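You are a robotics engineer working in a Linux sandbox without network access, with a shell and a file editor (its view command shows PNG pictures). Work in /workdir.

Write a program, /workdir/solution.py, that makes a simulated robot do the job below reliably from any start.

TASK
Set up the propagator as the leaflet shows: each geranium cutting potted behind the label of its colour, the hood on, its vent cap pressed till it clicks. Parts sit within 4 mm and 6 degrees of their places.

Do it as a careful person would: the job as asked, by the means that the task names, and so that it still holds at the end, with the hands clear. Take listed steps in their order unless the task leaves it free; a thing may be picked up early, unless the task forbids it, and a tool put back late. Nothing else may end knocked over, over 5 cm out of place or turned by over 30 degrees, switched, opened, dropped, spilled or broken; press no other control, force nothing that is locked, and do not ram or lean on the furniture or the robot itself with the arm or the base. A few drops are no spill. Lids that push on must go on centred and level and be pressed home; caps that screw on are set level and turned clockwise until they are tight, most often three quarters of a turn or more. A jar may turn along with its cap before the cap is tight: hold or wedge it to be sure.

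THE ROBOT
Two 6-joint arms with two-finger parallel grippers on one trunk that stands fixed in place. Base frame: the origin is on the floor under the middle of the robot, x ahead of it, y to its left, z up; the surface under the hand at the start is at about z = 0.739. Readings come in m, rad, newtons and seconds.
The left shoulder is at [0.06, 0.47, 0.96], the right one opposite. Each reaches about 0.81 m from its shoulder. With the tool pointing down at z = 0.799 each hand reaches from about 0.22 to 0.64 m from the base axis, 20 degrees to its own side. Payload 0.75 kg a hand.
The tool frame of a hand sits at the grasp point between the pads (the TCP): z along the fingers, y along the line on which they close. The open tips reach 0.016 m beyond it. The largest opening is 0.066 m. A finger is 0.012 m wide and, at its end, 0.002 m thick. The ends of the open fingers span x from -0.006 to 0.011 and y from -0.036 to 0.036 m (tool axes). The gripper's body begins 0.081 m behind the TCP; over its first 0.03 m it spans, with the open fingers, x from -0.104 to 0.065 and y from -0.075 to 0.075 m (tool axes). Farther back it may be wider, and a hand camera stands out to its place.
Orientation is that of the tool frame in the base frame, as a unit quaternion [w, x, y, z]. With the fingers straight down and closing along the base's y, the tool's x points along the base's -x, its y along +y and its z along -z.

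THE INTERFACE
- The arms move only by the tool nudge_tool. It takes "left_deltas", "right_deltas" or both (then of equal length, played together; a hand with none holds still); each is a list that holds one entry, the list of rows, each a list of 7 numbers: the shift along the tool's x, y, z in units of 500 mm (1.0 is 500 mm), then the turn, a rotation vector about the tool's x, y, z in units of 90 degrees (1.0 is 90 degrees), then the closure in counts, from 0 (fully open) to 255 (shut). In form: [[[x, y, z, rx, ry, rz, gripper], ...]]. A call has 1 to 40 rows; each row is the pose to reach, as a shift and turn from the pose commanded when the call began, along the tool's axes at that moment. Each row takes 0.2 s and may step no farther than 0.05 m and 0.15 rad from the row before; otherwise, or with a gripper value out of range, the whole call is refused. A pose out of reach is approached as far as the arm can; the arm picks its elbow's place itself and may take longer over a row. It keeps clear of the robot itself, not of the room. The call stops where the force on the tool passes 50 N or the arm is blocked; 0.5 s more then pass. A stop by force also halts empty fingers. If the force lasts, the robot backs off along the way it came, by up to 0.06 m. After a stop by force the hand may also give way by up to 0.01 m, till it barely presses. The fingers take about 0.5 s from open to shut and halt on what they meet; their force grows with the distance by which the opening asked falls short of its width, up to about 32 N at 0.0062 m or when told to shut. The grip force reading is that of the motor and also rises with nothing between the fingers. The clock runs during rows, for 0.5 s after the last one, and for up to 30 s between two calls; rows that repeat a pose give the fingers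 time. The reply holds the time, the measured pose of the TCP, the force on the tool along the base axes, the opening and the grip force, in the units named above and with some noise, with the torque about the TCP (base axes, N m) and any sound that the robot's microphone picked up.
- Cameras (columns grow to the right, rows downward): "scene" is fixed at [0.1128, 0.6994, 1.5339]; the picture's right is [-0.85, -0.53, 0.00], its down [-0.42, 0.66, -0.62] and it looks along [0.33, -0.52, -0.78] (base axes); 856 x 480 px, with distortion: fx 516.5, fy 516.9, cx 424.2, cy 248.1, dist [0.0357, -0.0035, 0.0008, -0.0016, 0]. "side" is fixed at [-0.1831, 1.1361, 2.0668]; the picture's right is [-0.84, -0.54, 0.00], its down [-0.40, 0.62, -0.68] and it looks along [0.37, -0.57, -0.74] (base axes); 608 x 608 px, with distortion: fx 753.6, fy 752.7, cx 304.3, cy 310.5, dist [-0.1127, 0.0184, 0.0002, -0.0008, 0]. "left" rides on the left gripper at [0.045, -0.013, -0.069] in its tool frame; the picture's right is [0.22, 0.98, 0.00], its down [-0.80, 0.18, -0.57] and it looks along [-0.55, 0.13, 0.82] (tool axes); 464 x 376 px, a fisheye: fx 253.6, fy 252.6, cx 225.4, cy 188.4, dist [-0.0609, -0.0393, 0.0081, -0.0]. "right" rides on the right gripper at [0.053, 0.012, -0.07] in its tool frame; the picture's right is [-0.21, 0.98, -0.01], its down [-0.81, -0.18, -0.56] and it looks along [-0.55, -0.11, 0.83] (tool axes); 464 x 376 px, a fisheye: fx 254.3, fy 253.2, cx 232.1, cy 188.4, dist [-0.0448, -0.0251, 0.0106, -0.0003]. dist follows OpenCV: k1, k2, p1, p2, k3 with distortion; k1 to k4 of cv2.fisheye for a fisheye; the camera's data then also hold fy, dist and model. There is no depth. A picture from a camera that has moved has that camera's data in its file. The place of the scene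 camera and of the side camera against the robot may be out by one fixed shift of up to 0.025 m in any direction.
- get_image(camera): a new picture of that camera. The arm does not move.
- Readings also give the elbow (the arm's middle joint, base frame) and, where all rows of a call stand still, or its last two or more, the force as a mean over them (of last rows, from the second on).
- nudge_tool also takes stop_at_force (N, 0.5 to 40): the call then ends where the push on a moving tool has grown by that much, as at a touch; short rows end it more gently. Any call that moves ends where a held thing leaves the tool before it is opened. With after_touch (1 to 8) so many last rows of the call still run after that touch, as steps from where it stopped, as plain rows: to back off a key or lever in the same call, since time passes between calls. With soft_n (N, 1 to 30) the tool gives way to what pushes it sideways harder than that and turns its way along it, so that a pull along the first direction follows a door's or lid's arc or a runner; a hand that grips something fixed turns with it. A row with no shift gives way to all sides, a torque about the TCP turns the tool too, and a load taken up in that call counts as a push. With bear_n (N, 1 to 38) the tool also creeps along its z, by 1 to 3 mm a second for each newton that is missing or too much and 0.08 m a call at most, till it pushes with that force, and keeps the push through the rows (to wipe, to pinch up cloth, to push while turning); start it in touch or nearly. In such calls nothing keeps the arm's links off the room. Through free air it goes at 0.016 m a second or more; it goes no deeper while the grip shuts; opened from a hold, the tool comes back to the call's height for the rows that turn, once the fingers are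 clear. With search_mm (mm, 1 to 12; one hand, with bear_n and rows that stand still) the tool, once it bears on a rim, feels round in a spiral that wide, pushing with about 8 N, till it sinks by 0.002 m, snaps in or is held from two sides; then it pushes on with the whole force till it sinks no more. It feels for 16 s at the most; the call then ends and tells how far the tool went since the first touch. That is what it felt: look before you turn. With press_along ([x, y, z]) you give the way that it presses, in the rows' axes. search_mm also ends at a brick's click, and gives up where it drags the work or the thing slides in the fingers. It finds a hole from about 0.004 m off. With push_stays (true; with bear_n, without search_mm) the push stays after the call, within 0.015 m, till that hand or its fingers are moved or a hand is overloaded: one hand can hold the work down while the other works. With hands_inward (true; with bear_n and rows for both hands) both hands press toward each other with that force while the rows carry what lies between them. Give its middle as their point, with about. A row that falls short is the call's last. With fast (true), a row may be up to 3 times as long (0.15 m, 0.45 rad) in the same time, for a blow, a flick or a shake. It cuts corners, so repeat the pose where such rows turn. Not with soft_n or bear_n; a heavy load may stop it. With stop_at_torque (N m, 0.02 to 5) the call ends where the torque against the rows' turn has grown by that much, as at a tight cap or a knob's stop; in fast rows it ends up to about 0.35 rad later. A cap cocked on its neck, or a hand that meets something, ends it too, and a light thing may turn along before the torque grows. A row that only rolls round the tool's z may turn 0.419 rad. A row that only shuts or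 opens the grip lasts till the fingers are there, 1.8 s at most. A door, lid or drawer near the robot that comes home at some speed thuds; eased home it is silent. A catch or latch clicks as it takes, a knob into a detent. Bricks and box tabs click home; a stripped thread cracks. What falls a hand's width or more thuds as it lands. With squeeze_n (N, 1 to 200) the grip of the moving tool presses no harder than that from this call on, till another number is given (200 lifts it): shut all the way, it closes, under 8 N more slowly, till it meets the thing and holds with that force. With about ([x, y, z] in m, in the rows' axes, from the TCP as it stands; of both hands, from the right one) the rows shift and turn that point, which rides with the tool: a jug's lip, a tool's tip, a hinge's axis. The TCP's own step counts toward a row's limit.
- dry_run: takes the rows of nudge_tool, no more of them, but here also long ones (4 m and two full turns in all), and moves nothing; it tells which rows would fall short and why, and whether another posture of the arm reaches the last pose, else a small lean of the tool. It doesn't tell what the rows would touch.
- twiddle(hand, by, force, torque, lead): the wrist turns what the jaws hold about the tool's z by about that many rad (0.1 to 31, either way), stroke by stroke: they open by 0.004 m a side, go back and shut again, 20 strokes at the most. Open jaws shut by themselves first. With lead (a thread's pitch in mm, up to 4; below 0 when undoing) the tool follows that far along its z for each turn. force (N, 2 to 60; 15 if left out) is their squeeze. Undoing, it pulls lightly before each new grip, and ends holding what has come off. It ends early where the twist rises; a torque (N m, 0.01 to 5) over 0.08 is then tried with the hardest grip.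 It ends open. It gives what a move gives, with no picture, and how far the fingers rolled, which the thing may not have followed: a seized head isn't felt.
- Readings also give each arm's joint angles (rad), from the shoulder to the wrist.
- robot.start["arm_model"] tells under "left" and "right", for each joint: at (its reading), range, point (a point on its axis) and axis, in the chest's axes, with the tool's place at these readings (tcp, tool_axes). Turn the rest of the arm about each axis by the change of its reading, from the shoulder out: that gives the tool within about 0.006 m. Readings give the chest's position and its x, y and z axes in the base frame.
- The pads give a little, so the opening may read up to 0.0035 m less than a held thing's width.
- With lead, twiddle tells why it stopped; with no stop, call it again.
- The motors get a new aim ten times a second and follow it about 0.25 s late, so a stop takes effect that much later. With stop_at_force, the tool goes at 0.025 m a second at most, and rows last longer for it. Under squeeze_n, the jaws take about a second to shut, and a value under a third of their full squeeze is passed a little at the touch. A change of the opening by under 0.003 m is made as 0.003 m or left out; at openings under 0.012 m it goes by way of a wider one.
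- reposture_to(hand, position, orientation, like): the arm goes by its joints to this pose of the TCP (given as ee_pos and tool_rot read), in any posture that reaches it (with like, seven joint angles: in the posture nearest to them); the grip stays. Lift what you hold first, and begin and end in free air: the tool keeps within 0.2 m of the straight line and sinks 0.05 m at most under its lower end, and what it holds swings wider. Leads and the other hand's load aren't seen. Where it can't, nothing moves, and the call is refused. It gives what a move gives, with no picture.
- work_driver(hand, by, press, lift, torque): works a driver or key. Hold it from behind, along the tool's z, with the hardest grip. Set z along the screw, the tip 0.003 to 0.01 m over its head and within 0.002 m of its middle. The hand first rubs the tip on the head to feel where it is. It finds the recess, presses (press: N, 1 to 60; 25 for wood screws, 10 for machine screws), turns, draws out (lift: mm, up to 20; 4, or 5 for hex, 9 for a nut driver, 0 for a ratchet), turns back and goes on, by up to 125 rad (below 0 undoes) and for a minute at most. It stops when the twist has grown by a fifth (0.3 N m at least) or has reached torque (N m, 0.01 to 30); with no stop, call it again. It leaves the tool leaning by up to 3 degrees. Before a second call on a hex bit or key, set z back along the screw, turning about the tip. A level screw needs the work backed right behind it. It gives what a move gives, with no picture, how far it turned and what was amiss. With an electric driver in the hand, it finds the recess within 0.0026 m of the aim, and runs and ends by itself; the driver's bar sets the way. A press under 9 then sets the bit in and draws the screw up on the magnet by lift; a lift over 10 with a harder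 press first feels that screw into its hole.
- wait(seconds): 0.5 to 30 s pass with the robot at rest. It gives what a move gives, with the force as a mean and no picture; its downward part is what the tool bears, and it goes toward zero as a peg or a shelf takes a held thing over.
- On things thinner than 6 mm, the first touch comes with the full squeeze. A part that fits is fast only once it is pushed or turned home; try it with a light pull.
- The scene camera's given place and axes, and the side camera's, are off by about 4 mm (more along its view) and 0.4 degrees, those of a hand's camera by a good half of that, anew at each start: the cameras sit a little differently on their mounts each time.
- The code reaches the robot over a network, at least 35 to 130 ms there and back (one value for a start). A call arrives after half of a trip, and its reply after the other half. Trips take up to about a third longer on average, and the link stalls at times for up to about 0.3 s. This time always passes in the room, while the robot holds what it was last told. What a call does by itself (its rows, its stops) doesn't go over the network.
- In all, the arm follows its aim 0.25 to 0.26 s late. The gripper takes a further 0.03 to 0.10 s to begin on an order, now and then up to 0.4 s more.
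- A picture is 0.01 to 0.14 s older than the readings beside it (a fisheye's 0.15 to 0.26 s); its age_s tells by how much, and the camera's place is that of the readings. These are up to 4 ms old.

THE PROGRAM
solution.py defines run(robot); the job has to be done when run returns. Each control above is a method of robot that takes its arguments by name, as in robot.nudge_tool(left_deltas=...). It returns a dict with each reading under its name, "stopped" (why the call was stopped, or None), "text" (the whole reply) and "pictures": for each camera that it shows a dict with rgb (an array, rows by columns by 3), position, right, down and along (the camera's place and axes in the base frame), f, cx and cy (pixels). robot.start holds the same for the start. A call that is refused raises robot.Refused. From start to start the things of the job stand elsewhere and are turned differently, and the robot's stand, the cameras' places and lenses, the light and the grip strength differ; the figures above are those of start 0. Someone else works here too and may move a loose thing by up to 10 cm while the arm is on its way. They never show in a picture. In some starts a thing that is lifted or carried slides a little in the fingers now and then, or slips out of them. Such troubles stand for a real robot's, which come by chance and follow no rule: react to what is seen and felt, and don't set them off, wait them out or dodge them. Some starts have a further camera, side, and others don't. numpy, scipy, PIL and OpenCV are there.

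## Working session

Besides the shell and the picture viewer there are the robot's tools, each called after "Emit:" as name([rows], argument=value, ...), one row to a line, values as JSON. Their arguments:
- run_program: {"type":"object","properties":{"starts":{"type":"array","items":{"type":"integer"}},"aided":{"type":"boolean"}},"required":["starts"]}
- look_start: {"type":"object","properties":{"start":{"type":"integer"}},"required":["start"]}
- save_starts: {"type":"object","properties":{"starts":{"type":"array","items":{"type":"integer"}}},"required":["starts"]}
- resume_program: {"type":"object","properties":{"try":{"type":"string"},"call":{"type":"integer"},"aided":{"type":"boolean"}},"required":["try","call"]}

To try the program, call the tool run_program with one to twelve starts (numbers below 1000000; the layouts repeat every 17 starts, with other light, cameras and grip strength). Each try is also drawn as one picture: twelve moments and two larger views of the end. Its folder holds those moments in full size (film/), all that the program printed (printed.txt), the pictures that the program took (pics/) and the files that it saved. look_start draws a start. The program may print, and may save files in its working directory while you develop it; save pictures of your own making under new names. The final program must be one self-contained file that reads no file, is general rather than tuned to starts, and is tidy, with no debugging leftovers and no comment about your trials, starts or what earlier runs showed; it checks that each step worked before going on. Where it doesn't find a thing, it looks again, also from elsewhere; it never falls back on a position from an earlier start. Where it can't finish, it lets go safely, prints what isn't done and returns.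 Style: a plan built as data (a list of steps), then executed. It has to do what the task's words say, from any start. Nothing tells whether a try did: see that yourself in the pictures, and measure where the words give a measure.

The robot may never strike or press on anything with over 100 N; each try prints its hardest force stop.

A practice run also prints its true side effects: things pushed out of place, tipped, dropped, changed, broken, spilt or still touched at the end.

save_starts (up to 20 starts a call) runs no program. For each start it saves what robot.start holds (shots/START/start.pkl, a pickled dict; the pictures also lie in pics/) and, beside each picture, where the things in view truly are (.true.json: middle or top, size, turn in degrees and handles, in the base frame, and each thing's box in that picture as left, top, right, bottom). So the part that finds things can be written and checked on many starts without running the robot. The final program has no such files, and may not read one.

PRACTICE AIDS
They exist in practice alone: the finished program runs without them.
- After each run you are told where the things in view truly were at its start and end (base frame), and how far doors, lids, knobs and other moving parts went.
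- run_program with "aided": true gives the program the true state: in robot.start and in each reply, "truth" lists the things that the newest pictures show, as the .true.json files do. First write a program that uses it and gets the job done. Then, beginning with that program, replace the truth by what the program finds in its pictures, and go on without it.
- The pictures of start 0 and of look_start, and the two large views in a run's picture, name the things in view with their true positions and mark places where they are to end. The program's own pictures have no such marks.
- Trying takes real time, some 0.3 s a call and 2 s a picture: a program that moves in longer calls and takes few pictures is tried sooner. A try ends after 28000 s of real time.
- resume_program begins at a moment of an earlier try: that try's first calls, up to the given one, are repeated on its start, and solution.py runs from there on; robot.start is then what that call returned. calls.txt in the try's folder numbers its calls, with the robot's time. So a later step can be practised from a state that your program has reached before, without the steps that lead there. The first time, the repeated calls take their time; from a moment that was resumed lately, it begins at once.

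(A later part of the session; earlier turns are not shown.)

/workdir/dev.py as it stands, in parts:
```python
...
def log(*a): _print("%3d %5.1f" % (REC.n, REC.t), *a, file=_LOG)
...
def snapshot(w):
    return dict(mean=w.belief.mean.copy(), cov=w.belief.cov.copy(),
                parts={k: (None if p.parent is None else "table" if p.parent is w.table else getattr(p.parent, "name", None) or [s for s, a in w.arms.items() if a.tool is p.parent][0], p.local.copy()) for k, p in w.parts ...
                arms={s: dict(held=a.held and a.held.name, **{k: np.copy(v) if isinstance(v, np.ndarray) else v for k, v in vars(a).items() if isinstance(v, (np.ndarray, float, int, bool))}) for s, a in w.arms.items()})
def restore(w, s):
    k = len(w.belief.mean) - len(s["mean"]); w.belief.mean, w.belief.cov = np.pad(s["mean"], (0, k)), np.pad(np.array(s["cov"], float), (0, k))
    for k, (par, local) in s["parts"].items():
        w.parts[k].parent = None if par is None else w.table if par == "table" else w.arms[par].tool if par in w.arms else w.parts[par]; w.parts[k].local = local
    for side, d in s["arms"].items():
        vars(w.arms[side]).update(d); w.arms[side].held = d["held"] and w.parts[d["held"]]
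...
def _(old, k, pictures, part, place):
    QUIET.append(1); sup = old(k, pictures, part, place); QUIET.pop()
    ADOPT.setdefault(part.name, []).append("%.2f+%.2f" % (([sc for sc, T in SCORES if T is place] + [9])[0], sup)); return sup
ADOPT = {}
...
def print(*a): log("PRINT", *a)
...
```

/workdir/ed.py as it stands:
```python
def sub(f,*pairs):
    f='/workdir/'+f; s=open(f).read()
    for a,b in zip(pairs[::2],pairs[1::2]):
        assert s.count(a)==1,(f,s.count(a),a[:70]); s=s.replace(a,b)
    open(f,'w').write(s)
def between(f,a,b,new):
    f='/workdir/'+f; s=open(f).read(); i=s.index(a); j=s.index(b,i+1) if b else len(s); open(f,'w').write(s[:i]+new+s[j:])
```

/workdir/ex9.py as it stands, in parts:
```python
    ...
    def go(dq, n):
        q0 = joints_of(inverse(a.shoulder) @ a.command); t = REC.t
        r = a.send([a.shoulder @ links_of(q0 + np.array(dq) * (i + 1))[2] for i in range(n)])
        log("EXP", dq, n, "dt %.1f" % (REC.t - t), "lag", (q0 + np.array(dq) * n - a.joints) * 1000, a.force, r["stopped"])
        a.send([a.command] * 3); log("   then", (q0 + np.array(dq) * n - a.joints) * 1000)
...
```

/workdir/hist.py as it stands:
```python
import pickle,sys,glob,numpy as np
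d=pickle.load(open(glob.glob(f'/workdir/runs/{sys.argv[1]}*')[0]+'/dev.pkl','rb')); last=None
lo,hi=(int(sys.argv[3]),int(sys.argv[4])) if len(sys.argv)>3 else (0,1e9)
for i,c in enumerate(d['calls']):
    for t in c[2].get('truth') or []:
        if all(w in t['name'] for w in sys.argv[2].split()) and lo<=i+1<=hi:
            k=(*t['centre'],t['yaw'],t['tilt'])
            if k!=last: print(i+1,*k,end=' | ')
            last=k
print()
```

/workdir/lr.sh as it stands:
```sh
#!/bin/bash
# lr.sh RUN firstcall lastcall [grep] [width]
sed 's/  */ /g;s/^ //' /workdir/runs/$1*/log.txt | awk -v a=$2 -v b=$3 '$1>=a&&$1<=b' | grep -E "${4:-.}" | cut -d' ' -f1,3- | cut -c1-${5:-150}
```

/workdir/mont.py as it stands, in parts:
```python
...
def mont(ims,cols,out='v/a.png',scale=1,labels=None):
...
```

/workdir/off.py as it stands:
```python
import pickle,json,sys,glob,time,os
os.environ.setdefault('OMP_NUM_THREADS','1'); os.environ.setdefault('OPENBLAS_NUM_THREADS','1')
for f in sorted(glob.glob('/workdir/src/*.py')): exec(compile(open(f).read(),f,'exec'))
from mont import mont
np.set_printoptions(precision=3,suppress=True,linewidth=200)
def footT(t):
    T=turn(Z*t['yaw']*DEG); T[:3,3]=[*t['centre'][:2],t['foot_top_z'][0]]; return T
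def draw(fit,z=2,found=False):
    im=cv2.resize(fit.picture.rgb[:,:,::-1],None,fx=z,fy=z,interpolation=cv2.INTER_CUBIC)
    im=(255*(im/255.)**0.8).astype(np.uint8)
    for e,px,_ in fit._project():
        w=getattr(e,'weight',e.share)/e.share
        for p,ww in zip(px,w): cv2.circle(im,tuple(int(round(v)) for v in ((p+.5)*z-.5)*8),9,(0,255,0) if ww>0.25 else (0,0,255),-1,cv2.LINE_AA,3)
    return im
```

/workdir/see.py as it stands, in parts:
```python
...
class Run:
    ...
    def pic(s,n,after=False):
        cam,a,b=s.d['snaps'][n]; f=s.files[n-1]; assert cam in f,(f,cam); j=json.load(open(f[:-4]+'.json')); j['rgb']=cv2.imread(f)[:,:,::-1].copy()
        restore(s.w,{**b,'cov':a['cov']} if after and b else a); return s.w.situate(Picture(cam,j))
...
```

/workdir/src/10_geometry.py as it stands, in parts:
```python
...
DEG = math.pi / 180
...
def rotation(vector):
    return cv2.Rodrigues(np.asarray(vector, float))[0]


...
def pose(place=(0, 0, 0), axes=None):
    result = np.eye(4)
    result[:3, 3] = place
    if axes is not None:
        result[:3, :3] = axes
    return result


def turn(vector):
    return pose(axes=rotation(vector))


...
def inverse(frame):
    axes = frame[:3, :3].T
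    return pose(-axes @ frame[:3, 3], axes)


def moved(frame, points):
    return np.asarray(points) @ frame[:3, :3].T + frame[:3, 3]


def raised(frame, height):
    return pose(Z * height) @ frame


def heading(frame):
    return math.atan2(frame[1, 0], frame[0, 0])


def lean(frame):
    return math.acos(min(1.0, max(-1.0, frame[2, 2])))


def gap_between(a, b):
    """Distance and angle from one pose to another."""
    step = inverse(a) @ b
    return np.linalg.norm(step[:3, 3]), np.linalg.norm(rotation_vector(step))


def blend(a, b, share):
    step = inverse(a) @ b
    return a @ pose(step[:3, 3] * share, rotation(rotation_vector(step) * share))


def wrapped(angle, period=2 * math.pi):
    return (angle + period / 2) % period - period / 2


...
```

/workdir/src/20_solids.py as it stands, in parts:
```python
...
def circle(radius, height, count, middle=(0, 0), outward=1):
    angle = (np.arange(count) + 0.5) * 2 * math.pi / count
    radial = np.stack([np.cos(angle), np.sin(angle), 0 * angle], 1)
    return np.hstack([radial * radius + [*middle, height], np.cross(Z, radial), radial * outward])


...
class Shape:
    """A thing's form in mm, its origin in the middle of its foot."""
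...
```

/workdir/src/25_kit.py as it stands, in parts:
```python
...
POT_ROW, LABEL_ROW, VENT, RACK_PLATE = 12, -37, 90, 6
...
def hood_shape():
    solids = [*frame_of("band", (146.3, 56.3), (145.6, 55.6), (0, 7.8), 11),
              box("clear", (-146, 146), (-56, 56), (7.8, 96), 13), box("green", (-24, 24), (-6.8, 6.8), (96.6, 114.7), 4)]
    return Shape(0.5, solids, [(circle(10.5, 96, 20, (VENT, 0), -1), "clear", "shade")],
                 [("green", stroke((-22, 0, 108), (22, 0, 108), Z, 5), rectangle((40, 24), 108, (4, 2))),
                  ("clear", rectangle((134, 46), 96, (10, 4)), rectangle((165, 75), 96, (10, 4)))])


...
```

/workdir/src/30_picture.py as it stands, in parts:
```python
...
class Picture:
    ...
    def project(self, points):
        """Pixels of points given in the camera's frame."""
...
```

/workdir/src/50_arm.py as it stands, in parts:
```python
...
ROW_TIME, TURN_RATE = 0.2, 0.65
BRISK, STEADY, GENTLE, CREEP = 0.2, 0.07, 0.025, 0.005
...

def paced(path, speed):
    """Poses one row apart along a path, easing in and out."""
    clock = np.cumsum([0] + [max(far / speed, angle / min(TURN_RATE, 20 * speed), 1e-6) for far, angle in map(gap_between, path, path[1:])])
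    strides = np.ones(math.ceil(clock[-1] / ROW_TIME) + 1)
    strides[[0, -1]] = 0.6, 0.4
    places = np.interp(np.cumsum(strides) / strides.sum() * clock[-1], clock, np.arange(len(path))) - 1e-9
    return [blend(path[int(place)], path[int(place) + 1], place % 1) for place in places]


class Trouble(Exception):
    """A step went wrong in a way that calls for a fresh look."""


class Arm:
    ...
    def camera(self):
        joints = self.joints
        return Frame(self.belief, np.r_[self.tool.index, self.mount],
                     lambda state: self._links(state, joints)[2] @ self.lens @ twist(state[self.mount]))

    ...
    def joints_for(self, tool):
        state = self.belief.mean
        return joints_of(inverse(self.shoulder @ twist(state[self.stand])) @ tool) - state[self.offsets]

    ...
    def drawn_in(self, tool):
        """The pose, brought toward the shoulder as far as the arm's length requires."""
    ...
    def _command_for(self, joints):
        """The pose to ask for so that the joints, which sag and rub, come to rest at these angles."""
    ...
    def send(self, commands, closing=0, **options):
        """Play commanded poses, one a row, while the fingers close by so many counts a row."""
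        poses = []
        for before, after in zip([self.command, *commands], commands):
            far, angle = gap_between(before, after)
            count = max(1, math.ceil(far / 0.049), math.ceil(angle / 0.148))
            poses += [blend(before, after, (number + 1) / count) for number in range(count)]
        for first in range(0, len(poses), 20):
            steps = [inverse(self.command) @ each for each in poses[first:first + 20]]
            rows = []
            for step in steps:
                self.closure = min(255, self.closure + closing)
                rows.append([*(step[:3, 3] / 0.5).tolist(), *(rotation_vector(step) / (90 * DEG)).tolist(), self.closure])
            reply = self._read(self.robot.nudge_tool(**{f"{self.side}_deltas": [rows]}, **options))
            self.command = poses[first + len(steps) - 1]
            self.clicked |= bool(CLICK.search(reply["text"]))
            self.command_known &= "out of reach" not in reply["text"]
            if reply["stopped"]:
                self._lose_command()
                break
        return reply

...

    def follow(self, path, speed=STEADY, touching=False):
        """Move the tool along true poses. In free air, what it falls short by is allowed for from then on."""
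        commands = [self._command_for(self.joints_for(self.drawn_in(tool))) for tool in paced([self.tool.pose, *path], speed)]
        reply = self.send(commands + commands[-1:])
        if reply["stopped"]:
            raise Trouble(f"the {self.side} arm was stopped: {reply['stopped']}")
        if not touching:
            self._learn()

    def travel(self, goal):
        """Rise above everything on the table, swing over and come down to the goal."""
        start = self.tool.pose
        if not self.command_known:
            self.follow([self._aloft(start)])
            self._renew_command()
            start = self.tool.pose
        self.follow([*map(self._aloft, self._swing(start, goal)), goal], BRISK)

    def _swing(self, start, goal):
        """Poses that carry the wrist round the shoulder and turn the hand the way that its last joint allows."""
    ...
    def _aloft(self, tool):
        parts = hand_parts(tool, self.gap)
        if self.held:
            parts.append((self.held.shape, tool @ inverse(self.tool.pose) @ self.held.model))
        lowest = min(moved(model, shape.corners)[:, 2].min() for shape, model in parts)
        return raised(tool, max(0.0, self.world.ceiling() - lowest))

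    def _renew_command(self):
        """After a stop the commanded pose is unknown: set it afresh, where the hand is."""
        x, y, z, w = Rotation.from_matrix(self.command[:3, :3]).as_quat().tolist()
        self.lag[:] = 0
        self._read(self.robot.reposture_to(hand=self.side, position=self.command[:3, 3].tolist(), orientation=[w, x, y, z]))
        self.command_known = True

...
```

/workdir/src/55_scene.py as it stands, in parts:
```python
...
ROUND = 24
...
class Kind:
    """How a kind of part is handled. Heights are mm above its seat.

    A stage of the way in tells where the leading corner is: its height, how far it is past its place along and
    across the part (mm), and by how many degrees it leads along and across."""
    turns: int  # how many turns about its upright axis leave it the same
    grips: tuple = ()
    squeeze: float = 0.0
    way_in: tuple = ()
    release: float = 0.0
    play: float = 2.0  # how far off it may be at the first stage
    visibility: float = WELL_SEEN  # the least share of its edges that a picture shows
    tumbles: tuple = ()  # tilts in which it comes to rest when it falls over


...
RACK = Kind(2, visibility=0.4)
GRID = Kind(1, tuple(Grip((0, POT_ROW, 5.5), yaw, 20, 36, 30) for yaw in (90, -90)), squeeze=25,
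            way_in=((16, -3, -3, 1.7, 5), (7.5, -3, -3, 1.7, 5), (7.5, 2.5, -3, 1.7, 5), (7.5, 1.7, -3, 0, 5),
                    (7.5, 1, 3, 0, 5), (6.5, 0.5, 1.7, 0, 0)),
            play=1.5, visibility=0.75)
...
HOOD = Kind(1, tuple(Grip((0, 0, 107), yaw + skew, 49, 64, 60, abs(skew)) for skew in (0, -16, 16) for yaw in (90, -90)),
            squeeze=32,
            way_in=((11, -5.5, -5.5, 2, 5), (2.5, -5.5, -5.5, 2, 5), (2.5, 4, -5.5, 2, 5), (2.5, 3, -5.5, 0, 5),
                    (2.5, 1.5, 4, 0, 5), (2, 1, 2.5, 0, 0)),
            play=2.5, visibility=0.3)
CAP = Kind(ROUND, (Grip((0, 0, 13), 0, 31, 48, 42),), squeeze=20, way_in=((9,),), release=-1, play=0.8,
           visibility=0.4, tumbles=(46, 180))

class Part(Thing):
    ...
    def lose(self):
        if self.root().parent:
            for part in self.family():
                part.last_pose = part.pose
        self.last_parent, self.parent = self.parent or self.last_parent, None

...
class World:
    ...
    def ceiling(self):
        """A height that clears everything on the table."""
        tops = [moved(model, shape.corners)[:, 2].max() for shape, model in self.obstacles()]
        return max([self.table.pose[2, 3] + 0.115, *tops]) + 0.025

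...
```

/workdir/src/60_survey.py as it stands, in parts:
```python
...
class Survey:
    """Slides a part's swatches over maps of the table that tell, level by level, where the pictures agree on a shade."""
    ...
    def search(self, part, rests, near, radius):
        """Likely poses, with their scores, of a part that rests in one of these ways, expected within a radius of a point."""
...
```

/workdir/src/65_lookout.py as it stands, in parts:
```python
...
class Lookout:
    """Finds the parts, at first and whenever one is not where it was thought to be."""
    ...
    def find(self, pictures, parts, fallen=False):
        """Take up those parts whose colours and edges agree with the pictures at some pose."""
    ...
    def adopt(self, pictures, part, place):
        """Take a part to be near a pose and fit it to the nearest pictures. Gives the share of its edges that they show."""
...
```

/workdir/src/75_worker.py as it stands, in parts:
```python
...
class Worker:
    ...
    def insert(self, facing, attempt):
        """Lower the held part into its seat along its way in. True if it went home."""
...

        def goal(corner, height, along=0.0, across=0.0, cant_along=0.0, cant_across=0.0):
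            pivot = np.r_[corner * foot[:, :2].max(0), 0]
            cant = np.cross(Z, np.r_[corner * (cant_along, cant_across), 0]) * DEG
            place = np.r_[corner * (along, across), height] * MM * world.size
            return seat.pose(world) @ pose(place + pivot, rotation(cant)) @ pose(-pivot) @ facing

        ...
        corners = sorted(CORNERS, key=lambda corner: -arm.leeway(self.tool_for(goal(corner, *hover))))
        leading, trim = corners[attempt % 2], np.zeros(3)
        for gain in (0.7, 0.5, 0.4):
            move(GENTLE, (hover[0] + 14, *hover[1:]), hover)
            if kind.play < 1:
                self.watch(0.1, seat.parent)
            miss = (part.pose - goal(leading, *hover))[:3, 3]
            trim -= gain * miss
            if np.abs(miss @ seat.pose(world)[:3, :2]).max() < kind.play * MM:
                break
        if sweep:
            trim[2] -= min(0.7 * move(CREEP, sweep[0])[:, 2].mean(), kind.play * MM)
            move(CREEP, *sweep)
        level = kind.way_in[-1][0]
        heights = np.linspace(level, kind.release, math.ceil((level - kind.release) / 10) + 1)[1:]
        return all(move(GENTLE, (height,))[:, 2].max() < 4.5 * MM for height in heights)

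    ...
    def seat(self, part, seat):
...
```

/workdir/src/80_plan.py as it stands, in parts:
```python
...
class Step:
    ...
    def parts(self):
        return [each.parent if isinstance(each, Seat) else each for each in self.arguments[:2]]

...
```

```bash
cd /workdir && ./lr.sh 018 0 100 'EXP|then|TEXT' 170
```

```text
7 EXP [0, -0.02, 0, 0, 0, 0] 6 dt 1.8 lag [ 1.3 -53.8 -12.1 5.1 -0.8 -6.5] [ 8.8 -5.8 -0.6] None
8 then [ 1.3 -52.8 -12.1 5.1 -0.8 -6.5]
9 EXP [0, 0.02, 0, 0, 0, 0] 6 dt 1.8 lag [-1.7 -9.8 -8.1 8.1 -0.8 -8.5] [-8.6 5.2 0. ] None
10 then [-1.7 -9.8 -8.1 8.1 -1.8 -8.5]
11 EXP [0, -0.04, 0, 0, 0, 0] 6 dt 1.8 lag [ -0.7 -50.8 -14.1 -1.9 -3.8 3.5] [ 2.2 -1.1 -3.6] None
12 then [ -0.7 -48.8 -14.1 -3.9 -3.8 5.5]
13 EXP [0, 0.04, 0, 0, 0, 0] 6 dt 1.8 lag [-0.7 -9.8 -5.1 5.1 -7.8 -4.5] [-8.2 4.3 0.6] None
14 then [-0.7 -9.8 -5.1 5.1 -7.8 -4.5]
15 EXP [0, -0.06, 0, 0, 0, 0] 6 dt 1.8 lag [ -1.7 -44.8 -12.1 6.1 3.2 -6.5] [13.1 -7.6 6.6] None
16 then [ -1.7 -44.8 -14.1 6.1 3.2 -6.5]
17 EXP [0, 0.06, 0, 0, 0, 0] 6 dt 1.8 lag [ -3.7 1.2 -12.1 12.1 -1.8 -11.5] [ 0.4 -0.4 1.7] None
18 then [ -3.7 -0.8 -12.1 12.1 -1.8 -11.5]
19 EXP [0, -0.03, 0.06, 0, -0.03, 0] 10 dt 2.7 lag [ -0.7 -43.8 -3.1 1.1 -6.8 2.5] [ 9.1 -6.1 -1.7] None
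20 then [ -0.7 -43.8 -5.1 -8.9 -6.8 10.5]
21 EXP [0, 0.03, -0.06, 0, 0.03, 0] 10 dt 2.6 lag [ -0.7 -3.8 -20.1 5.1 3.2 -4.5] [-14.1 8.1 -1.9] None
22 then [ -0.7 -5.8 -19.1 5.1 1.2 -4.5]
23 EXP [0, -0.06, 0.12, 0, -0.06, 0] 6 dt 1.8 lag [ -1.7 -42.8 -2.1 -1.9 -7.8 0.5] [ 8.7 -6.4 -1. ] None
24 then [ -1.7 -42.8 -4.1 12.1 -4.8 -10.5]
25 EXP [0, 0.06, -0.12, 0, 0.06, 0] 6 dt 1.8 lag [ -0.7 -5.8 -14.1 3.1 -0.8 -8.5] [-12.1 7.2 -2.5] None
26 then [ -0.7 -10.8 -3.1 5.1 -5.8 -11.5]
27 EXP [0, -0.1, 0.2, 0, -0.1, 0] 4 dt 1.4 lag [ -1.7 -51.8 21.9 1.1 -24.8 -1.5] [ 8. -5. -1.8] None
28 then [ -1.7 -46.8 11.9 -0.9 -19.8 -1.5]
29 EXP [0, 0.1, -0.2, 0, 0.1, 0] 4 dt 1.3 lag [ -1.7 3.2 -33.1 12.1 5.2 -15.5] [-13. 8.2 -1.5] None
30 then [ -1.7 -0.8 -29.1 6.1 5.2 -8.5]
```

```bash
cd /workdir && ./lr.sh 017_start30 455 500 'move|cap|ROUTE|base' 130 | sed 's/ yaw-*0//; s/ -*0\.[0-9]* -*0\.[0-9]* -*0\.[0-9]* *\] F/] F/'; python hist.py 017_start30 cap 470 500;  python hist.py 017_start30 hood 450 500; python hist.py 017_start30 cap 600 630; python hist.py 017_start30 hood 600 630
```

```text
455 move l [504.3 137.3 207.9] miss [ 0.7 -1.9 5.1] F [ 6.6 -7.1 -2.8]
457 look#131 l base n4 0.80 err[ 3.5 -0.1 1. ] tilt 0/0
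457 === CHECKPOINT seat cap
457 ROUTE cap 5.5 ('left', 34, 0.0, False) 0s
458 move l [280.9 32.9 182.7] miss [-0.3 -0.3 0.2] F [ 3. -8.9 -0.4]
459 look#132 l cap n1 0.97 err[0.8 0.1 1.2] tilt 0/0
461 move l [365.7 10.7 59.4] miss [-0.9 -0.2 0.1] F [ 0.2 -1.7 2.8]
462 look#133 l cap n1 0.98 err[0.5 0.3 1.2] tilt 0/0
463 move l [383.8 0.3 27.9] miss [-0.9 2. -1.7] F [-4.3 7.5 4. ]
464 look#134 l cap n1 0.66 err[ 1. -0.2 1.2] tilt 0/0
465 move l [390.6 -3.8 17.1] miss [ 0.7 0.1 0.5] F [-3.7 5.4 4.1]
466 move l [394.9 -6.3 9.7] miss [ 0.4 0.5 0.5] F [-3.3 6.5 3.4]
468 move l [397.1 -6.5 49.9] miss [ 0.1 -0.6 -1.5] F [ 0. -0.8 -4.4]
469 look#135 l cap n1 0.38 err[0.6 0.9 0.6] tilt 1/0
469 look#135 l cap n1 0.40 err[0.6 0.9 0.6] tilt 1/0
470 move l [540.4 45.4 182.4] miss [-0.8 1.6 -2.6] F [-7. 6.4 -0.3]
471 look#136 l base n5 0.78 err[3.5 0.3 0.9] yaw1 tilt 0/0
471 look#136 l cap n1 0.38 err[0.6 1.8 1.3] tilt 0/1
471 look#136 l cap n1 0.39 err[0.6 1.8 1.3] tilt 0/1
472 move l [541.4 45.6 152.1] miss [ 0.7 -0.9 2.4] F [ 1.1 -1.8 3. ]
473 look#137 l base n5 0.70 err[3. 0.3 0.9] yaw1 tilt 0/0
473 look#137 l cap n1 0.39 err[0.1 1.4 2.1] tilt 0/0
473 look#137 l cap n1 0.46 err[0.1 1.4 2.1] tilt 0/0
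474 move l [540.3 46.3 149.8] miss [ 2.2 0.3 3.3] F [ 2.4 -1. 3.3]
475 look#138 l base n5 0.69 err[3.3 0.3 0.9] yaw1 tilt 0/0
475 look#138 l cap n1 0.38 err[1.3 1.2 2.1] tilt 1/0
475 look#138 l cap n1 0.46 err[1.3 1.2 2.1] tilt 1/0
476 move l [540. 46. 149.3] miss [ 1.4 0.5 1.3] F [ 2.7 -2. 2.7]
477 look#139 l base n5 0.65 err[3.4 0.4 0.9] yaw1 tilt 0/0
477 look#139 l cap n1 0.38 err[1.2 1.1 2. ] tilt 0/0
477 look#139 l cap n1 0.44 err[1.2 1.1 2. ] tilt 0/0
478 move l [540. 45.9 139.7] miss [ 2.2 -1.5 9.2] F [ 2.5 -1.5 9.1]
478 INSERT cap False [1.9 1.1 6.1]
479 move l [541.4 45.8 181.8] miss [-1.3 -0.5 1.4] F [-0.6 1. -5. ]
480 look#140 l base n4 0.79 err[ 3.1 -0.2 0.9] yaw1 tilt 0/0
480 look#140 l cap n1 0.38 err[1.1 1.9 2.4] tilt 1/0
480 look#140 l cap n1 0.40 err[1.1 1.9 2.4] tilt 1/0
481 move l [541.3 45.2 151.9] miss [ 2.1 -0.8 4.7] F [ 2.1 -2.9 2.9]
482 look#141 l base n5 0.71 err[3. 0.1 0.9] yaw1 tilt 0/0
482 look#141 l cap n1 0.38 err[0.3 1.9 2.1] tilt 0/0
482 look#141 l cap n1 0.35 err[0.3 1.9 2.1] tilt 0/0
483 move l [539.4 46.3 148.2] miss [ 1.5 -1.1 4.4] F [ 1.2 -0.6 3. ]
484 look#142 l base n5 0.66 err[3. 0.2 0.9] tilt 0/0
484 look#142 l cap n1 0.41 err[1.3 1.5 1.5] tilt 0/0
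485 move l [538.8 47.2 147.1] miss [ 1.7 -1.6 4.7] F [ 3.1 -1.5 3.2]
486 look#143 l base n5 0.67 err[3. 0.1 0.9] yaw1 tilt 0/0
486 look#143 l cap n1 0.38 err[0.8 0.9 1.4] tilt 0/0
486 look#143 l cap n1 0.35 err[0.8 0.9 1.4] tilt 0/0
487 move l [538.9 47.1 136.9] miss [ 3.3 -3.6 12.1] F [ 5.2 -4.9 9.9]
487 INSERT cap False [2.7 1.6 6.6]
488 move l [540.8 45.8 181.5] miss [ 0.5 -1.1 0.8] F [ 0.5 -1. -4.9]
489 look#144 l base n4 0.81 err[ 3.4 -0. 0.9] tilt 0/0
489 look#144 l cap n1 0.38 err[0.5 1. 1.8] tilt 0/0
489 look#144 l cap n1 0.41 err[0.5 1. 1.8] tilt 0/0
490 move l [541. 45.6 151.4] miss [ 1.7 0.6 2.8] F [ 1.8 -2.6 2.5]
491 look#145 l base n5 0.68 err[3.4 0.5 0.9] tilt 0/0
491 look#145 l cap n1 0.39 err[0.8 1.2 2. ] tilt 0/0
491 look#145 l cap n1 0.39 err[0.8 1.2 2. ] tilt 0/0
492 move l [540.1 46.2 149.3] miss [ 1.5 0.5 3.3] F [ 1.6 -2.4 2.5]
493 look#146 l base n5 0.67 err[3.3 0.7 0.9] tilt 0/0
493 look#146 l cap n1 0.40 err[1. 1.7 2.3] tilt 0/0
494 move l [539.6 46.5 138.6] miss [ 3.9 -1.2 10.7 -1. -0.8 0.5] F [ 3.5 -4.1 10. ]
494 INSERT cap False [1.7 2.8 6.9]
495 move l [541. 46.4 181.5] miss [ 1.3 1.5 -0.4] F [-2.1 -0.1 -4.9]
496 look#147 l base n5 0.77 err[ 2.9 -0.7 0.9] tilt 0/0
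496 look#147 l cap n1 0.38 err[1.5 1.1 1.6] tilt 0/0
496 look#147 l cap n1 0.48 err[1.5 1.1 1.6] tilt 0/0
497 move l [542.1 45. 151.4] miss [ 0.4 0. -0.1] F [-0.1 0.9 2.3]
498 look#148 l base n5 0.65 hood:0.5 err[ 2.9 -0.4 0.9] tilt 0/0
498 look#148 l cap n1 0.38 err[0.9 1.2 1.9] tilt 0/0
498 look#148 l cap n1 0.43 err[0.9 1.2 1.9] tilt 0/0
499 move l [541.7 45.4 141.5] miss [ 2.3 -2.2 7.4] F [ 4.6 -3.3 8. ]
499 INSERT cap False [2.4 2.1 6.4]
500 move l [542.1 45.3 181.4] miss [-0.3 -0. 0.1] F [-2. 1.5 -4.2]
470 0.536 0.048 0.925 92.0 1 | 472 0.539 0.046 0.899 92.0 0 | 474 0.538 0.048 0.897 92.0 0 | 476 0.537 0.047 0.895 92.0 0 | 477 0.537 0.048 0.895 92.0 0 | 478 0.539 0.045 0.894 92.0 1 | 479 0.536 0.046 0.927 92.0 0 | 481 0.54 0.045 0.901 92.0 0 | 483 0.537 0.046 0.898 92.0 0 | 485 0.537 0.047 0.897 92.0 0 | 487 0.539 0.044 0.894 92.0 1 | 488 0.538 0.046 0.927 92.0 0 | 490 0.539 0.047 0.899 92.0 0 | 492 0.538 0.047 0.897 93.0 0 | 494 0.54 0.046 0.894 93.0 1 | 495 0.538 0.049 0.926 93.0 0 | 497 0.539 0.046 0.896 92.0 0 | 499 0.54 0.044 0.894 92.0 1 | 500 0.537 0.046 0.926 92.0 0 | 
450 0.532 0.136 0.851 -87.0 5 | 451 0.525 0.138 0.845 -87.0 1 | 452 0.527 0.138 0.845 -87.0 1 | 453 0.529 0.138 0.844 -87.0 0 | 454 0.529 0.138 0.843 -87.0 0 | 494 0.53 0.137 0.843 -86.0 0 | 
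600 0.553 0.039 0.893 96.0 1 | 601 0.551 0.041 0.925 96.0 1 | 603 0.555 0.038 0.908 96.0 0 | 605 0.554 0.04 0.897 96.0 0 | 607 0.552 0.04 0.892 96.0 0 | 609 0.552 0.038 0.889 96.0 0 | 610 0.552 0.039 0.889 98.0 0 | 611 0.551 0.039 0.889 98.0 0 | 618 0.552 0.038 0.889 98.0 0 | 619 0.553 0.038 0.889 98.0 0 | 620 0.555 0.037 0.888 98.0 0 | 621 0.553 0.038 0.888 98.0 0 | 622 0.55 0.041 0.888 98.0 0 | 623 0.548 0.042 0.888 98.0 0 | 
600 0.541 0.129 0.843 -84.0 0 | 607 0.541 0.128 0.843 -84.0 0 | 609 0.542 0.128 0.843 -83.0 0 | 611 0.541 0.128 0.843 -83.0 0 | 618 0.542 0.128 0.843 -83.0 0 | 619 0.542 0.127 0.843 -83.0 0 | 620 0.544 0.126 0.843 -83.0 0 | 621 0.543 0.127 0.843 -83.0 0 | 622 0.539 0.13 0.843 -83.0 0 | 623 0.538 0.131 0.843 -84.0 0 | 
```

```bash
cd /workdir && python see.py 017_start30 3 1.3 131 136 137; ./lr.sh 017_start30 440 457 'hood' 130
```

```text
440 look#128 l hood n1 0.91 err[ 2.4 -1.5 1.8] yaw-0 tilt 0/0
445 look#129 l hood n1 0.83 err[ 1.6 -0.5 2.1] yaw-1 tilt 0/1
447 look#130 l hood n1 0.77 err[1.5 0.7 1.2] yaw-1 tilt 1/0
453 INSERT hood True [ 0.2 -1.4 1.2]
457 SHOWS hood True 0.87
457 SEAT hood True [-0.7 0.4 0.3] 0 err[ 2.9 -0.2 2. ] yaw0 tilt 0/0
```

View /workdir/v/a.png

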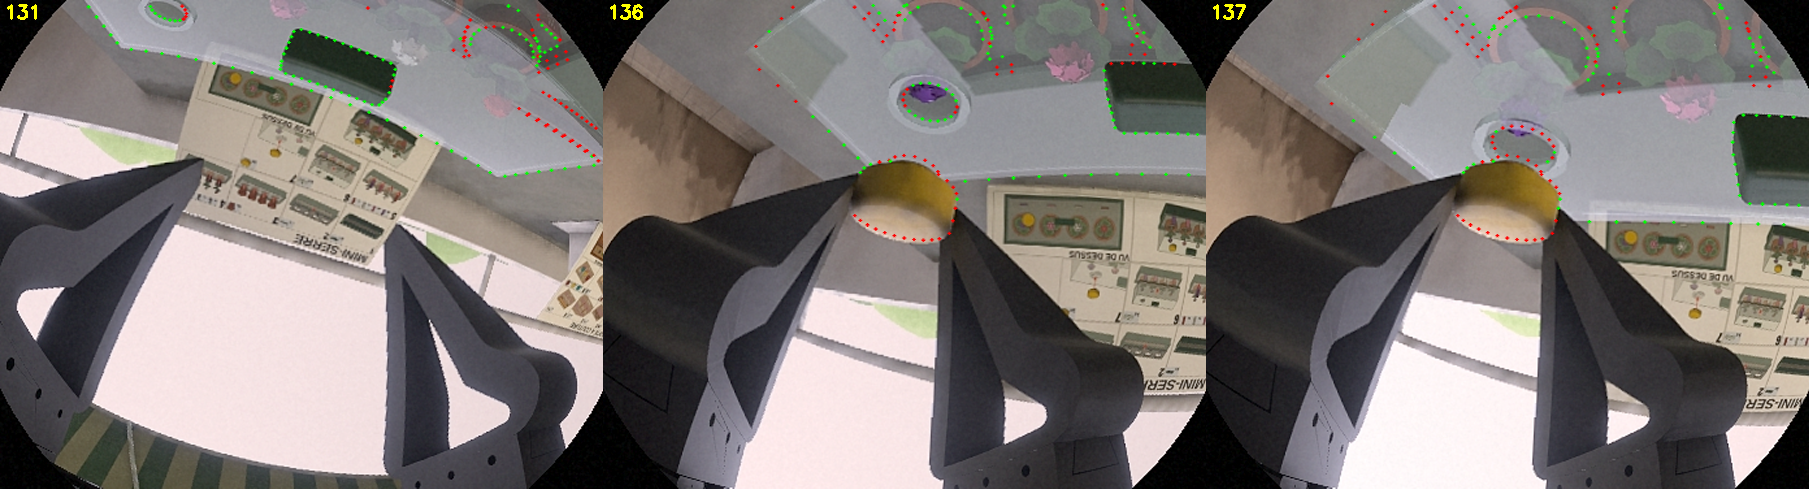

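```bash
cd /workdir && cat > t17.py <<'EOF'
from see import *
ims=[]
for run,ns in (('017_start30',(136,137)),('017_start24',None),('017_start19',None),('016_start22',(132,133))):
    r=Run(run)
    if ns is None:
        L=[l for l in open(r.dir+'/log.txt').read().split('CHECKPOINT seat cap')[1].split('\n') if 'look#' in l and ' base ' in l]
        ns=[int(l.split('#')[1].split()[0]) for l in L[:2]]
    for n in ns:
        p=r.pic(n,True); h=r.w.parts['hood']; V=inverse(p.camera.pose)@h.model
        c=p.project(moved(V,np.array([[90,0,97.]])))[0]; z=6; o=(c-[40,30]).astype(int)
        im=cv2.warpAffine(p.rgb[:,:,::-1],np.float32([[z,0,-z*o[0]],[0,z,-z*o[1]]]),(480,360),flags=cv2.INTER_CUBIC)
        im=np.clip((im-im.mean())*1.8+128,0,255).astype(np.uint8)
        for rad,hh,col in ((10.5,98,(0,0,255)),(14.5,98,(0,255,0))):
            for q in (p.project(moved(V,circle(rad,hh,24,(90,0))[:,:3]))-o)*z: cv2.circle(im,tuple(int(v) for v in q),2,col,-1)
        ims.append(im)
mont(ims,4)
EOF
python t17.py
```

```text
(no output)
```

View /workdir/v/a.png

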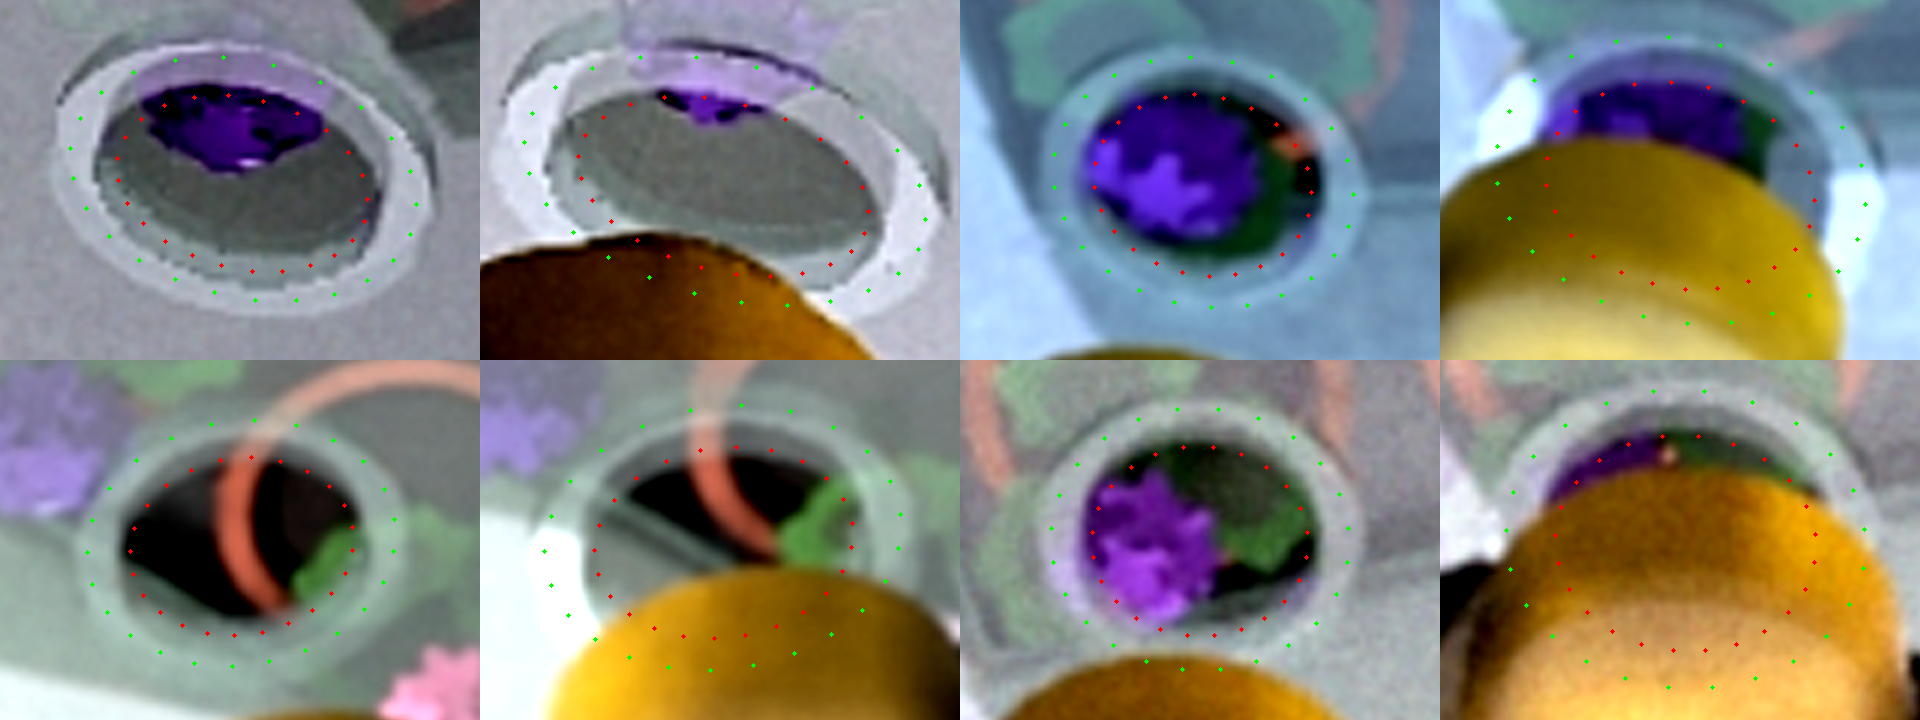

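```bash
cd /workdir && cat > /tmp/e4.py <<'EOF'
import sys; sys.path.insert(0,'/workdir')
from ed import *
between('src/50_arm.py','def paced(','class Trouble','')
sub('src/50_arm.py','''    def follow(self, path''','''    def _paced(self, path, speed):
        """Joint angles one row apart along a path, easing in and out, and slow where shoulder or elbow have far to go."""
        path = [self.drawn_in(tool) for tool in path[:1] + subdivided(path, 0.015, 0.1)]
        joints = np.array([self.joints_for(tool) for tool in path])
        steps = np.c_[list(map(gap_between, path, path[1:])), abs(np.diff(joints[:, 1:3], axis=0))]
        rates = speed, min(TURN_RATE, 20 * speed), 1.5 * speed + 0.03, 3 * speed + 0.06
        clock = np.cumsum([0, *(steps / rates).max(1) + 1e-6])
        strides = np.ones(math.ceil(clock[-1] / ROW_TIME) + 1)
        strides[[0, -1]] = 0.6, 0.4
        places = np.interp(np.cumsum(strides) / strides.sum() * clock[-1], clock, np.arange(len(path))) - 1e-9
        return [self.joints_for(blend(path[int(place)], path[int(place) + 1], place % 1)) for place in places]

    def follow(self, path''',
'[self._command_for(self.joints_for(self.drawn_in(tool))) for tool in paced([self.tool.pose, *path], speed)]',
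'[self._command_for(joints) for joints in self._paced([self.tool.pose, *path], speed)]',
'''        poses = []
        for before, after in zip([self.command, *commands], commands):
            far, angle = gap_between(before, after)
            count = max(1, math.ceil(far / 0.049), math.ceil(angle / 0.148))
            poses += [blend(before, after, (number + 1) / count) for number in range(count)]
''','''        poses = subdivided([self.command, *commands], 0.049, 0.148)
''',
'''        start = self.tool.pose
        if not self.command_known:
            self.follow([self._aloft(start)])
            self._renew_command()
            start = self.tool.pose
        self.follow([*map(self._aloft, self._swing(start, goal)), goal], BRISK)
''','''        if self.held or not self.command_known:
            self.follow([self._aloft(self.tool.pose)])
        if not self.command_known:
            self._renew_command()
        self.follow([*map(self._aloft, self._swing(self.tool.pose, goal)), goal], self.held.kind.pace if self.held else BRISK)
''',
'''        return raised(tool, max(0.0, self.world.ceiling() - lowest))''','''        return raised(tool, max(0.0, self.world.ceiling() + 0.01 * bool(self.held) - lowest))''')
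sub('src/10_geometry.py','def wrapped(','''def subdivided(path, far, angle):
    """The poses after the first along a path, with more between them so that no step is longer than given."""
    poses = []
    for before, after in zip(path, path[1:]):
        count = max(1, math.ceil(np.divide(gap_between(before, after), (far, angle)).max()))
        poses += [blend(before, after, (number + 1) / count) for number in range(count)]
    return poses


def wrapped(''')
sub('src/55_scene.py','''    way_in: tuple = ()
''','''    pace: float = 0.15  # m/s at which it is carried
    way_in: tuple = ()
''','''            squeeze=32,
''','''            squeeze=32, pace=0.06,
''','''squeeze=20, way_in=((9,),), release=-1, play=0.8,
           visibility=0.4, tumbles=(46, 180))''','''squeeze=25,
           way_in=((9, -3.5, 0, 12), (1.5, -3.5, 0, 12), (1.5, 3, 0, 12), (1, 2)),
           release=-1, play=0.9, visibility=0.3, tumbles=(46, 180))''')
sub('src/25_kit.py','[(circle(10.5, 96, 20, (VENT, 0), -1), "clear", "shade")],','vent,',
'''    return Shape(0.5, solids, vent''','''    vent = [(circle(12, 98, 24, (VENT, 0), -1), "clear", "shade"), (circle(16, 98, 24, (VENT, 0)), "clear", "table")]
    return Shape(0.5, solids, vent''')
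sub('src/75_worker.py','''
        def goal(corner''','''        axes = turn(Z * heading(inverse(part.pose) @ arm.tool.pose) * (kind.turns == ROUND))

        def goal(corner''','''seat.pose(world) @ pose(place + pivot, rotation(cant)) @ pose(-pivot) @ facing''',
'''seat.pose(world) @ facing @ axes @ pose(place + pivot, rotation(cant)) @ pose(-pivot) @ axes.T''',
'''miss @ seat.pose(world)[:3, :2]''','''miss @ (part.pose @ axes)[:3, :2]''')
EOF
python /tmp/e4.py; cat t14.py | head -20; ./lr.sh 017_start27 96 156 'FIND|look.*pot n1|COLOUR|PRINT' 170; python hist.py 017_start27 pot 100 103 | tr '|' '\n' | sort -u -k2 | tr '\n' '|'
```

```text
# colour statistics at true places, in survey pictures of runs
from see import *
from fake import names
import collections
def survey_pics(r):
    log=open(r.dir+'/log.txt').read().split('CHECKPOINT')[0]; import re
    N=max(map(int,re.findall(r'look#(\d+)',log)))
    pics=[r.pic(n) for n in range(1,N+1)]
    T={}
    for tt in [r.start.get('truth')]+r.truths[:N]:
        for t in tt or []: T[(t['name'],*np.round(t['centre'],2)) if 'clay' in t['name'] else t['name']]=t
    return pics,names(list(T.values()))
if __name__=='__main__':
  for run in sys.argv[1:]:
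    r=Run(run); pics,N=survey_pics(r); w=r.w; off=w.parts['base'].middle-N['base']['centre']; L=Lookout(w)
    for k,t in N.items():
        p=w.parts[k]
        if not p.parent:
            p.lay(w.table,pose(off)@footT(t)); p.doubt(2,2)
            for q in pics: w.fit(q,[p],.6)
102 look#32 l white pot n1 0.0 err[ 0. -3.7 1.1] yaw0 tilt 0/0
102 look#32 l white pot n1 0.0 err[ 0. -3.7 1.1] yaw0 tilt 0/0
102 COLOUR white pot 0.22
102 PRINT seat white pot: the white pot is not where it was
111 FIND white pot 0.58+0.62 err[ 3.9 -5.7 -1.3] yaw0 tilt 78/0 of 0.60+0.31 0.58+0.28 0.58+0.62 0.57+0.32 0.57+0.35
113 look#38 l white pot n1 0.44 err[ 3.9 -5.7 -1.3] yaw0 tilt 78/0
113 look#38 l white pot n1 0.54 err[ 3.9 -5.7 -1.3] yaw0 tilt 78/0
113 COLOUR white pot 0.57
113 PRINT seat white pot: the white pot is not where it was
122 FIND white pot 0.79+0.91 err[ 0.6 -3.6 1. ] yaw0 tilt 0/0 of 0.79+0.91
124 look#44 l white pot n1 0.85 err[ 1.4 -3.4 1. ] yaw0 tilt 0/0
126 look#45 l white pot n1 0.88 err[ 0.8 -3.8 1.1] yaw0 tilt 0/0
128 look#46 l white pot n1 0.90 err[ 0.6 -3.8 1.2] yaw0 tilt 0/0
133 look#47 l white pot n1 0.97 err[-0.5 -3.6 2.1] yaw0 tilt 1/1
135 look#48 l white pot n1 0.93 err[-1.9 -3.4 2.7] yaw0 tilt 1/0
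146 look#50 l red pot n1 0.0 err[ 0.1 -3.6 1.2] yaw0 tilt 0/0
146 look#50 l red pot n1 0.0 err[ 0.1 -3.6 1.2] yaw0 tilt 0/0
146 COLOUR red pot 0.00
146 PRINT seat red pot: the red pot is not where it was
155 FIND red pot 0.60+0.40 err[-10.6 140.6 -1.2] yaw0 tilt 78/0 of 0.66+0.25 0.62+0.33 0.60+0.40 0.59+0.26 0.57+0.30
 | 100 0.5 0.374 0.759 -87.0 0 | 100 0.515 0.463 0.759 -105.0 0 | 100 0.548 0.031 0.766 165.0 0 |100 0.549 0.13 0.764 -97.0 0 | 100 0.556 0.097 0.766 17.0 0 |
```

```bash
cd /workdir && cat > t18.py <<'EOF'
# t18.py RUN part firstpic lastpic [fallen]: replay a find; shows candidates in the pictures
from see import *
import time,resource
r=Run(sys.argv[1]); name=sys.argv[2]; pics=[r.pic(n) for n in range(int(sys.argv[3]),int(sys.argv[4])+1)]; w=r.w; p=w.parts[name]; L=Lookout(w)
n=int(sys.argv[3])-1
if n>0:
    s=snapshot(w); r.pic(n); 
    if p.parent: p.lose()
    restore(w,s)
p.parent=None; C=[]; search,adopt=Survey.search,L.adopt; S=[]
def s2(*a): x=search(*a); S.extend(x); return x
def a2(q,part,place): x=adopt(q,part,place); C.append((([sc for sc,T in S if T is place]+[9])[0],x,part.middle,lean(place)/DEG)); return x
Survey.search,L.adopt=s2,a2; t=time.time(); L.find(pics,[p],len(sys.argv)>5)
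for c in C: print('%.2f+%.2f'%c[:2],c[2].round(3),round(c[3]))
print(p.parent is not None,time.time()-t,resource.getrusage(0).ru_maxrss//1000,'MB'); ims=[]
for q in pics[-6:]:
    im=q.rgb[:,:,::-1].copy()
    for i,c in enumerate(C): cv2.putText(im,str(i),tuple(int(v) for v in q.project(moved(inverse(q.camera.pose),c[2][None]))[0]),0,.5,(255,255,0),1)
    ims.append(cv2.resize(im,(464,376)))
mont(ims,3)
EOF
python t18.py 017_start27 "red pot" 51 55 1
```

```text
0.66+0.25 [0.506 0.621 0.758] 78
0.62+0.33 [0.503 0.598 0.758] 78
0.60+0.39 [0.504 0.604 0.758] 78
0.59+0.25 [0.509 0.605 0.758] 78
0.57+0.29 [0.507 0.612 0.758] 78
0.60+0.39 [0.504 0.604 0.758] 78
True 2.095046043395996 288 MB
```

View /workdir/v/a.png

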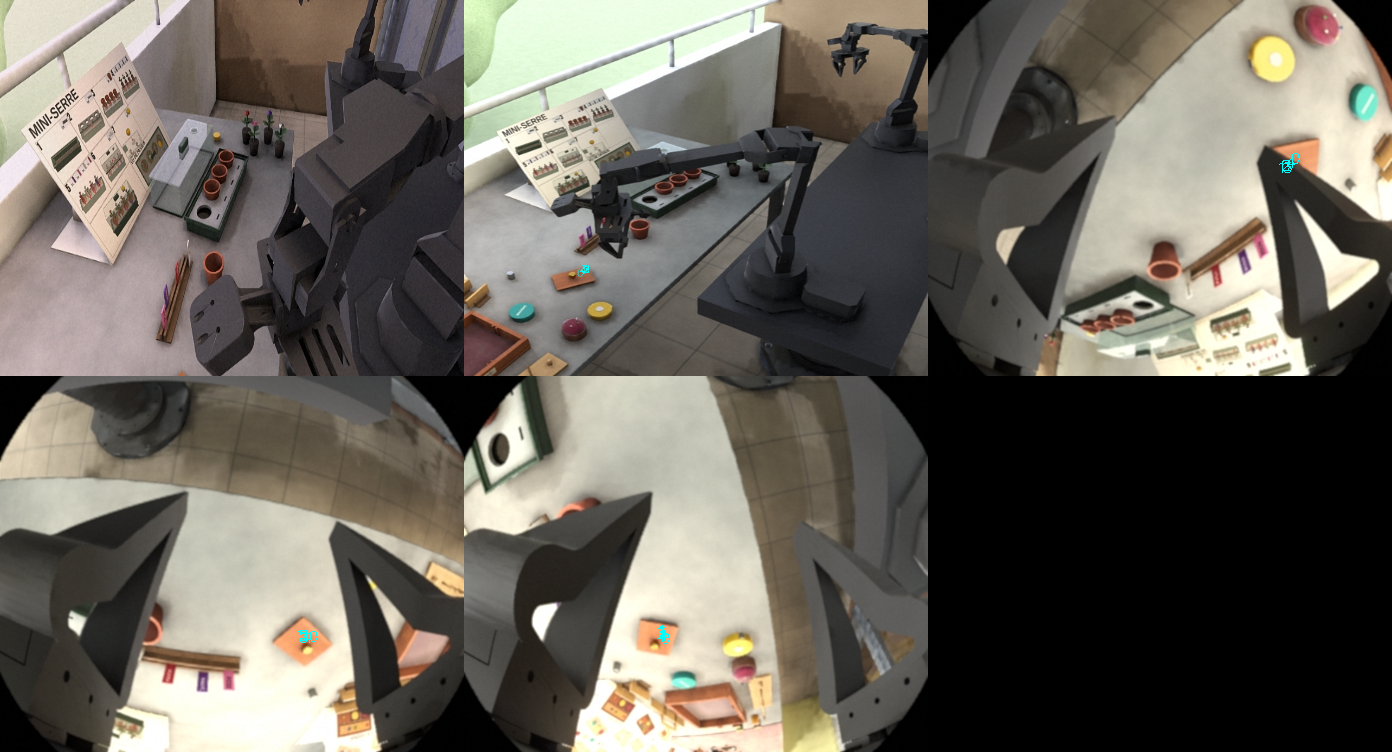

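```bash
cd /workdir && ./lr.sh 017_start33 0 35 'FIND (rack|.*label)|look' 150;  ./lr.sh 017_start31 0 35 'FIND white c' 150; python see.py 017_start33 4 1.0 9 10 11 12
```

```text
8 look#2 s base n4 0.99 err[ 0.1 -2.9 10.1] yaw-1 tilt 0/0
11 look#3 r base n4 0.96 err[-2.4 2.5 0.9] yaw-1 tilt 0/0
13 look#4 r base n5 0.96 err[-0.8 1.9 1.2] yaw-0 tilt 0/0
15 look#5 r base n6 0.91 err[-0.1 2.6 -0.7] yaw-0 tilt 0/0
17 look#6 r base n2 0.99 err[-0.5 2.6 0.7] yaw-0 tilt 0/0
19 look#7 r base n2 0.87 err[-0.1 2.6 0.7] yaw-0 tilt 0/0
19 look#7 r right finger n2 0.88 
23 look#8 l base n4 0.99 err[-1.2 3.6 0.5] yaw-0 tilt 0/0
25 look#9 l base n3 0.98 err[-1.5 3.5 0.4] yaw-0 tilt 0/0
27 look#10 l base n5 0.96 err[-1.8 3.6 0.3] yaw-0 tilt 0/0
29 look#11 l base n5 0.92 err[-1. 2.3 0.6] yaw-0 tilt 0/0
31 look#12 l base n5 0.90 err[-1. 2.3 0.7] yaw-0 tilt 0/0
33 look#13 l base n5 0.94 base:0.5 err[-1. 2.3 1.2] yaw-0 tilt 0/0
33 look#13 l left finger n2 0.94 
33 FIND rack 0.63+0.43 of 0.66+0.29 0.65+0.27 0.64+0.39 0.64+0.28 0.63+0.43
33 FIND red label 0.37+0.38 err[-300.7 37.7 1.4] yaw-37 tilt 0/0 of 0.39+0.30 0.37+0.38 0.33+0.27 0.32+0.21 0.30+0.21
33 FIND pink label 0.30+0.84 err[-3.5 3.3 0. ] yaw11 tilt 0/0 of 0.30+0.84
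33 FIND purple label 0.15+0.96 err[-2.5 3.2 1.6] yaw0 tilt 0/0 of 0.15+0.96
33 FIND white label NONE of 0.12+0.17
35 look#14 l grid n1 1.00 err[-2.2 1.7 0.7] yaw-0 tilt 0/0
31 FIND white cutting 0.21+0.93 err[178.6 -63.2 0.5] yaw0 tilt 0/0 of 0.45+0.68 0.42+0.70 0.28+0.67 0.21+0.93 0.18+0.07
```

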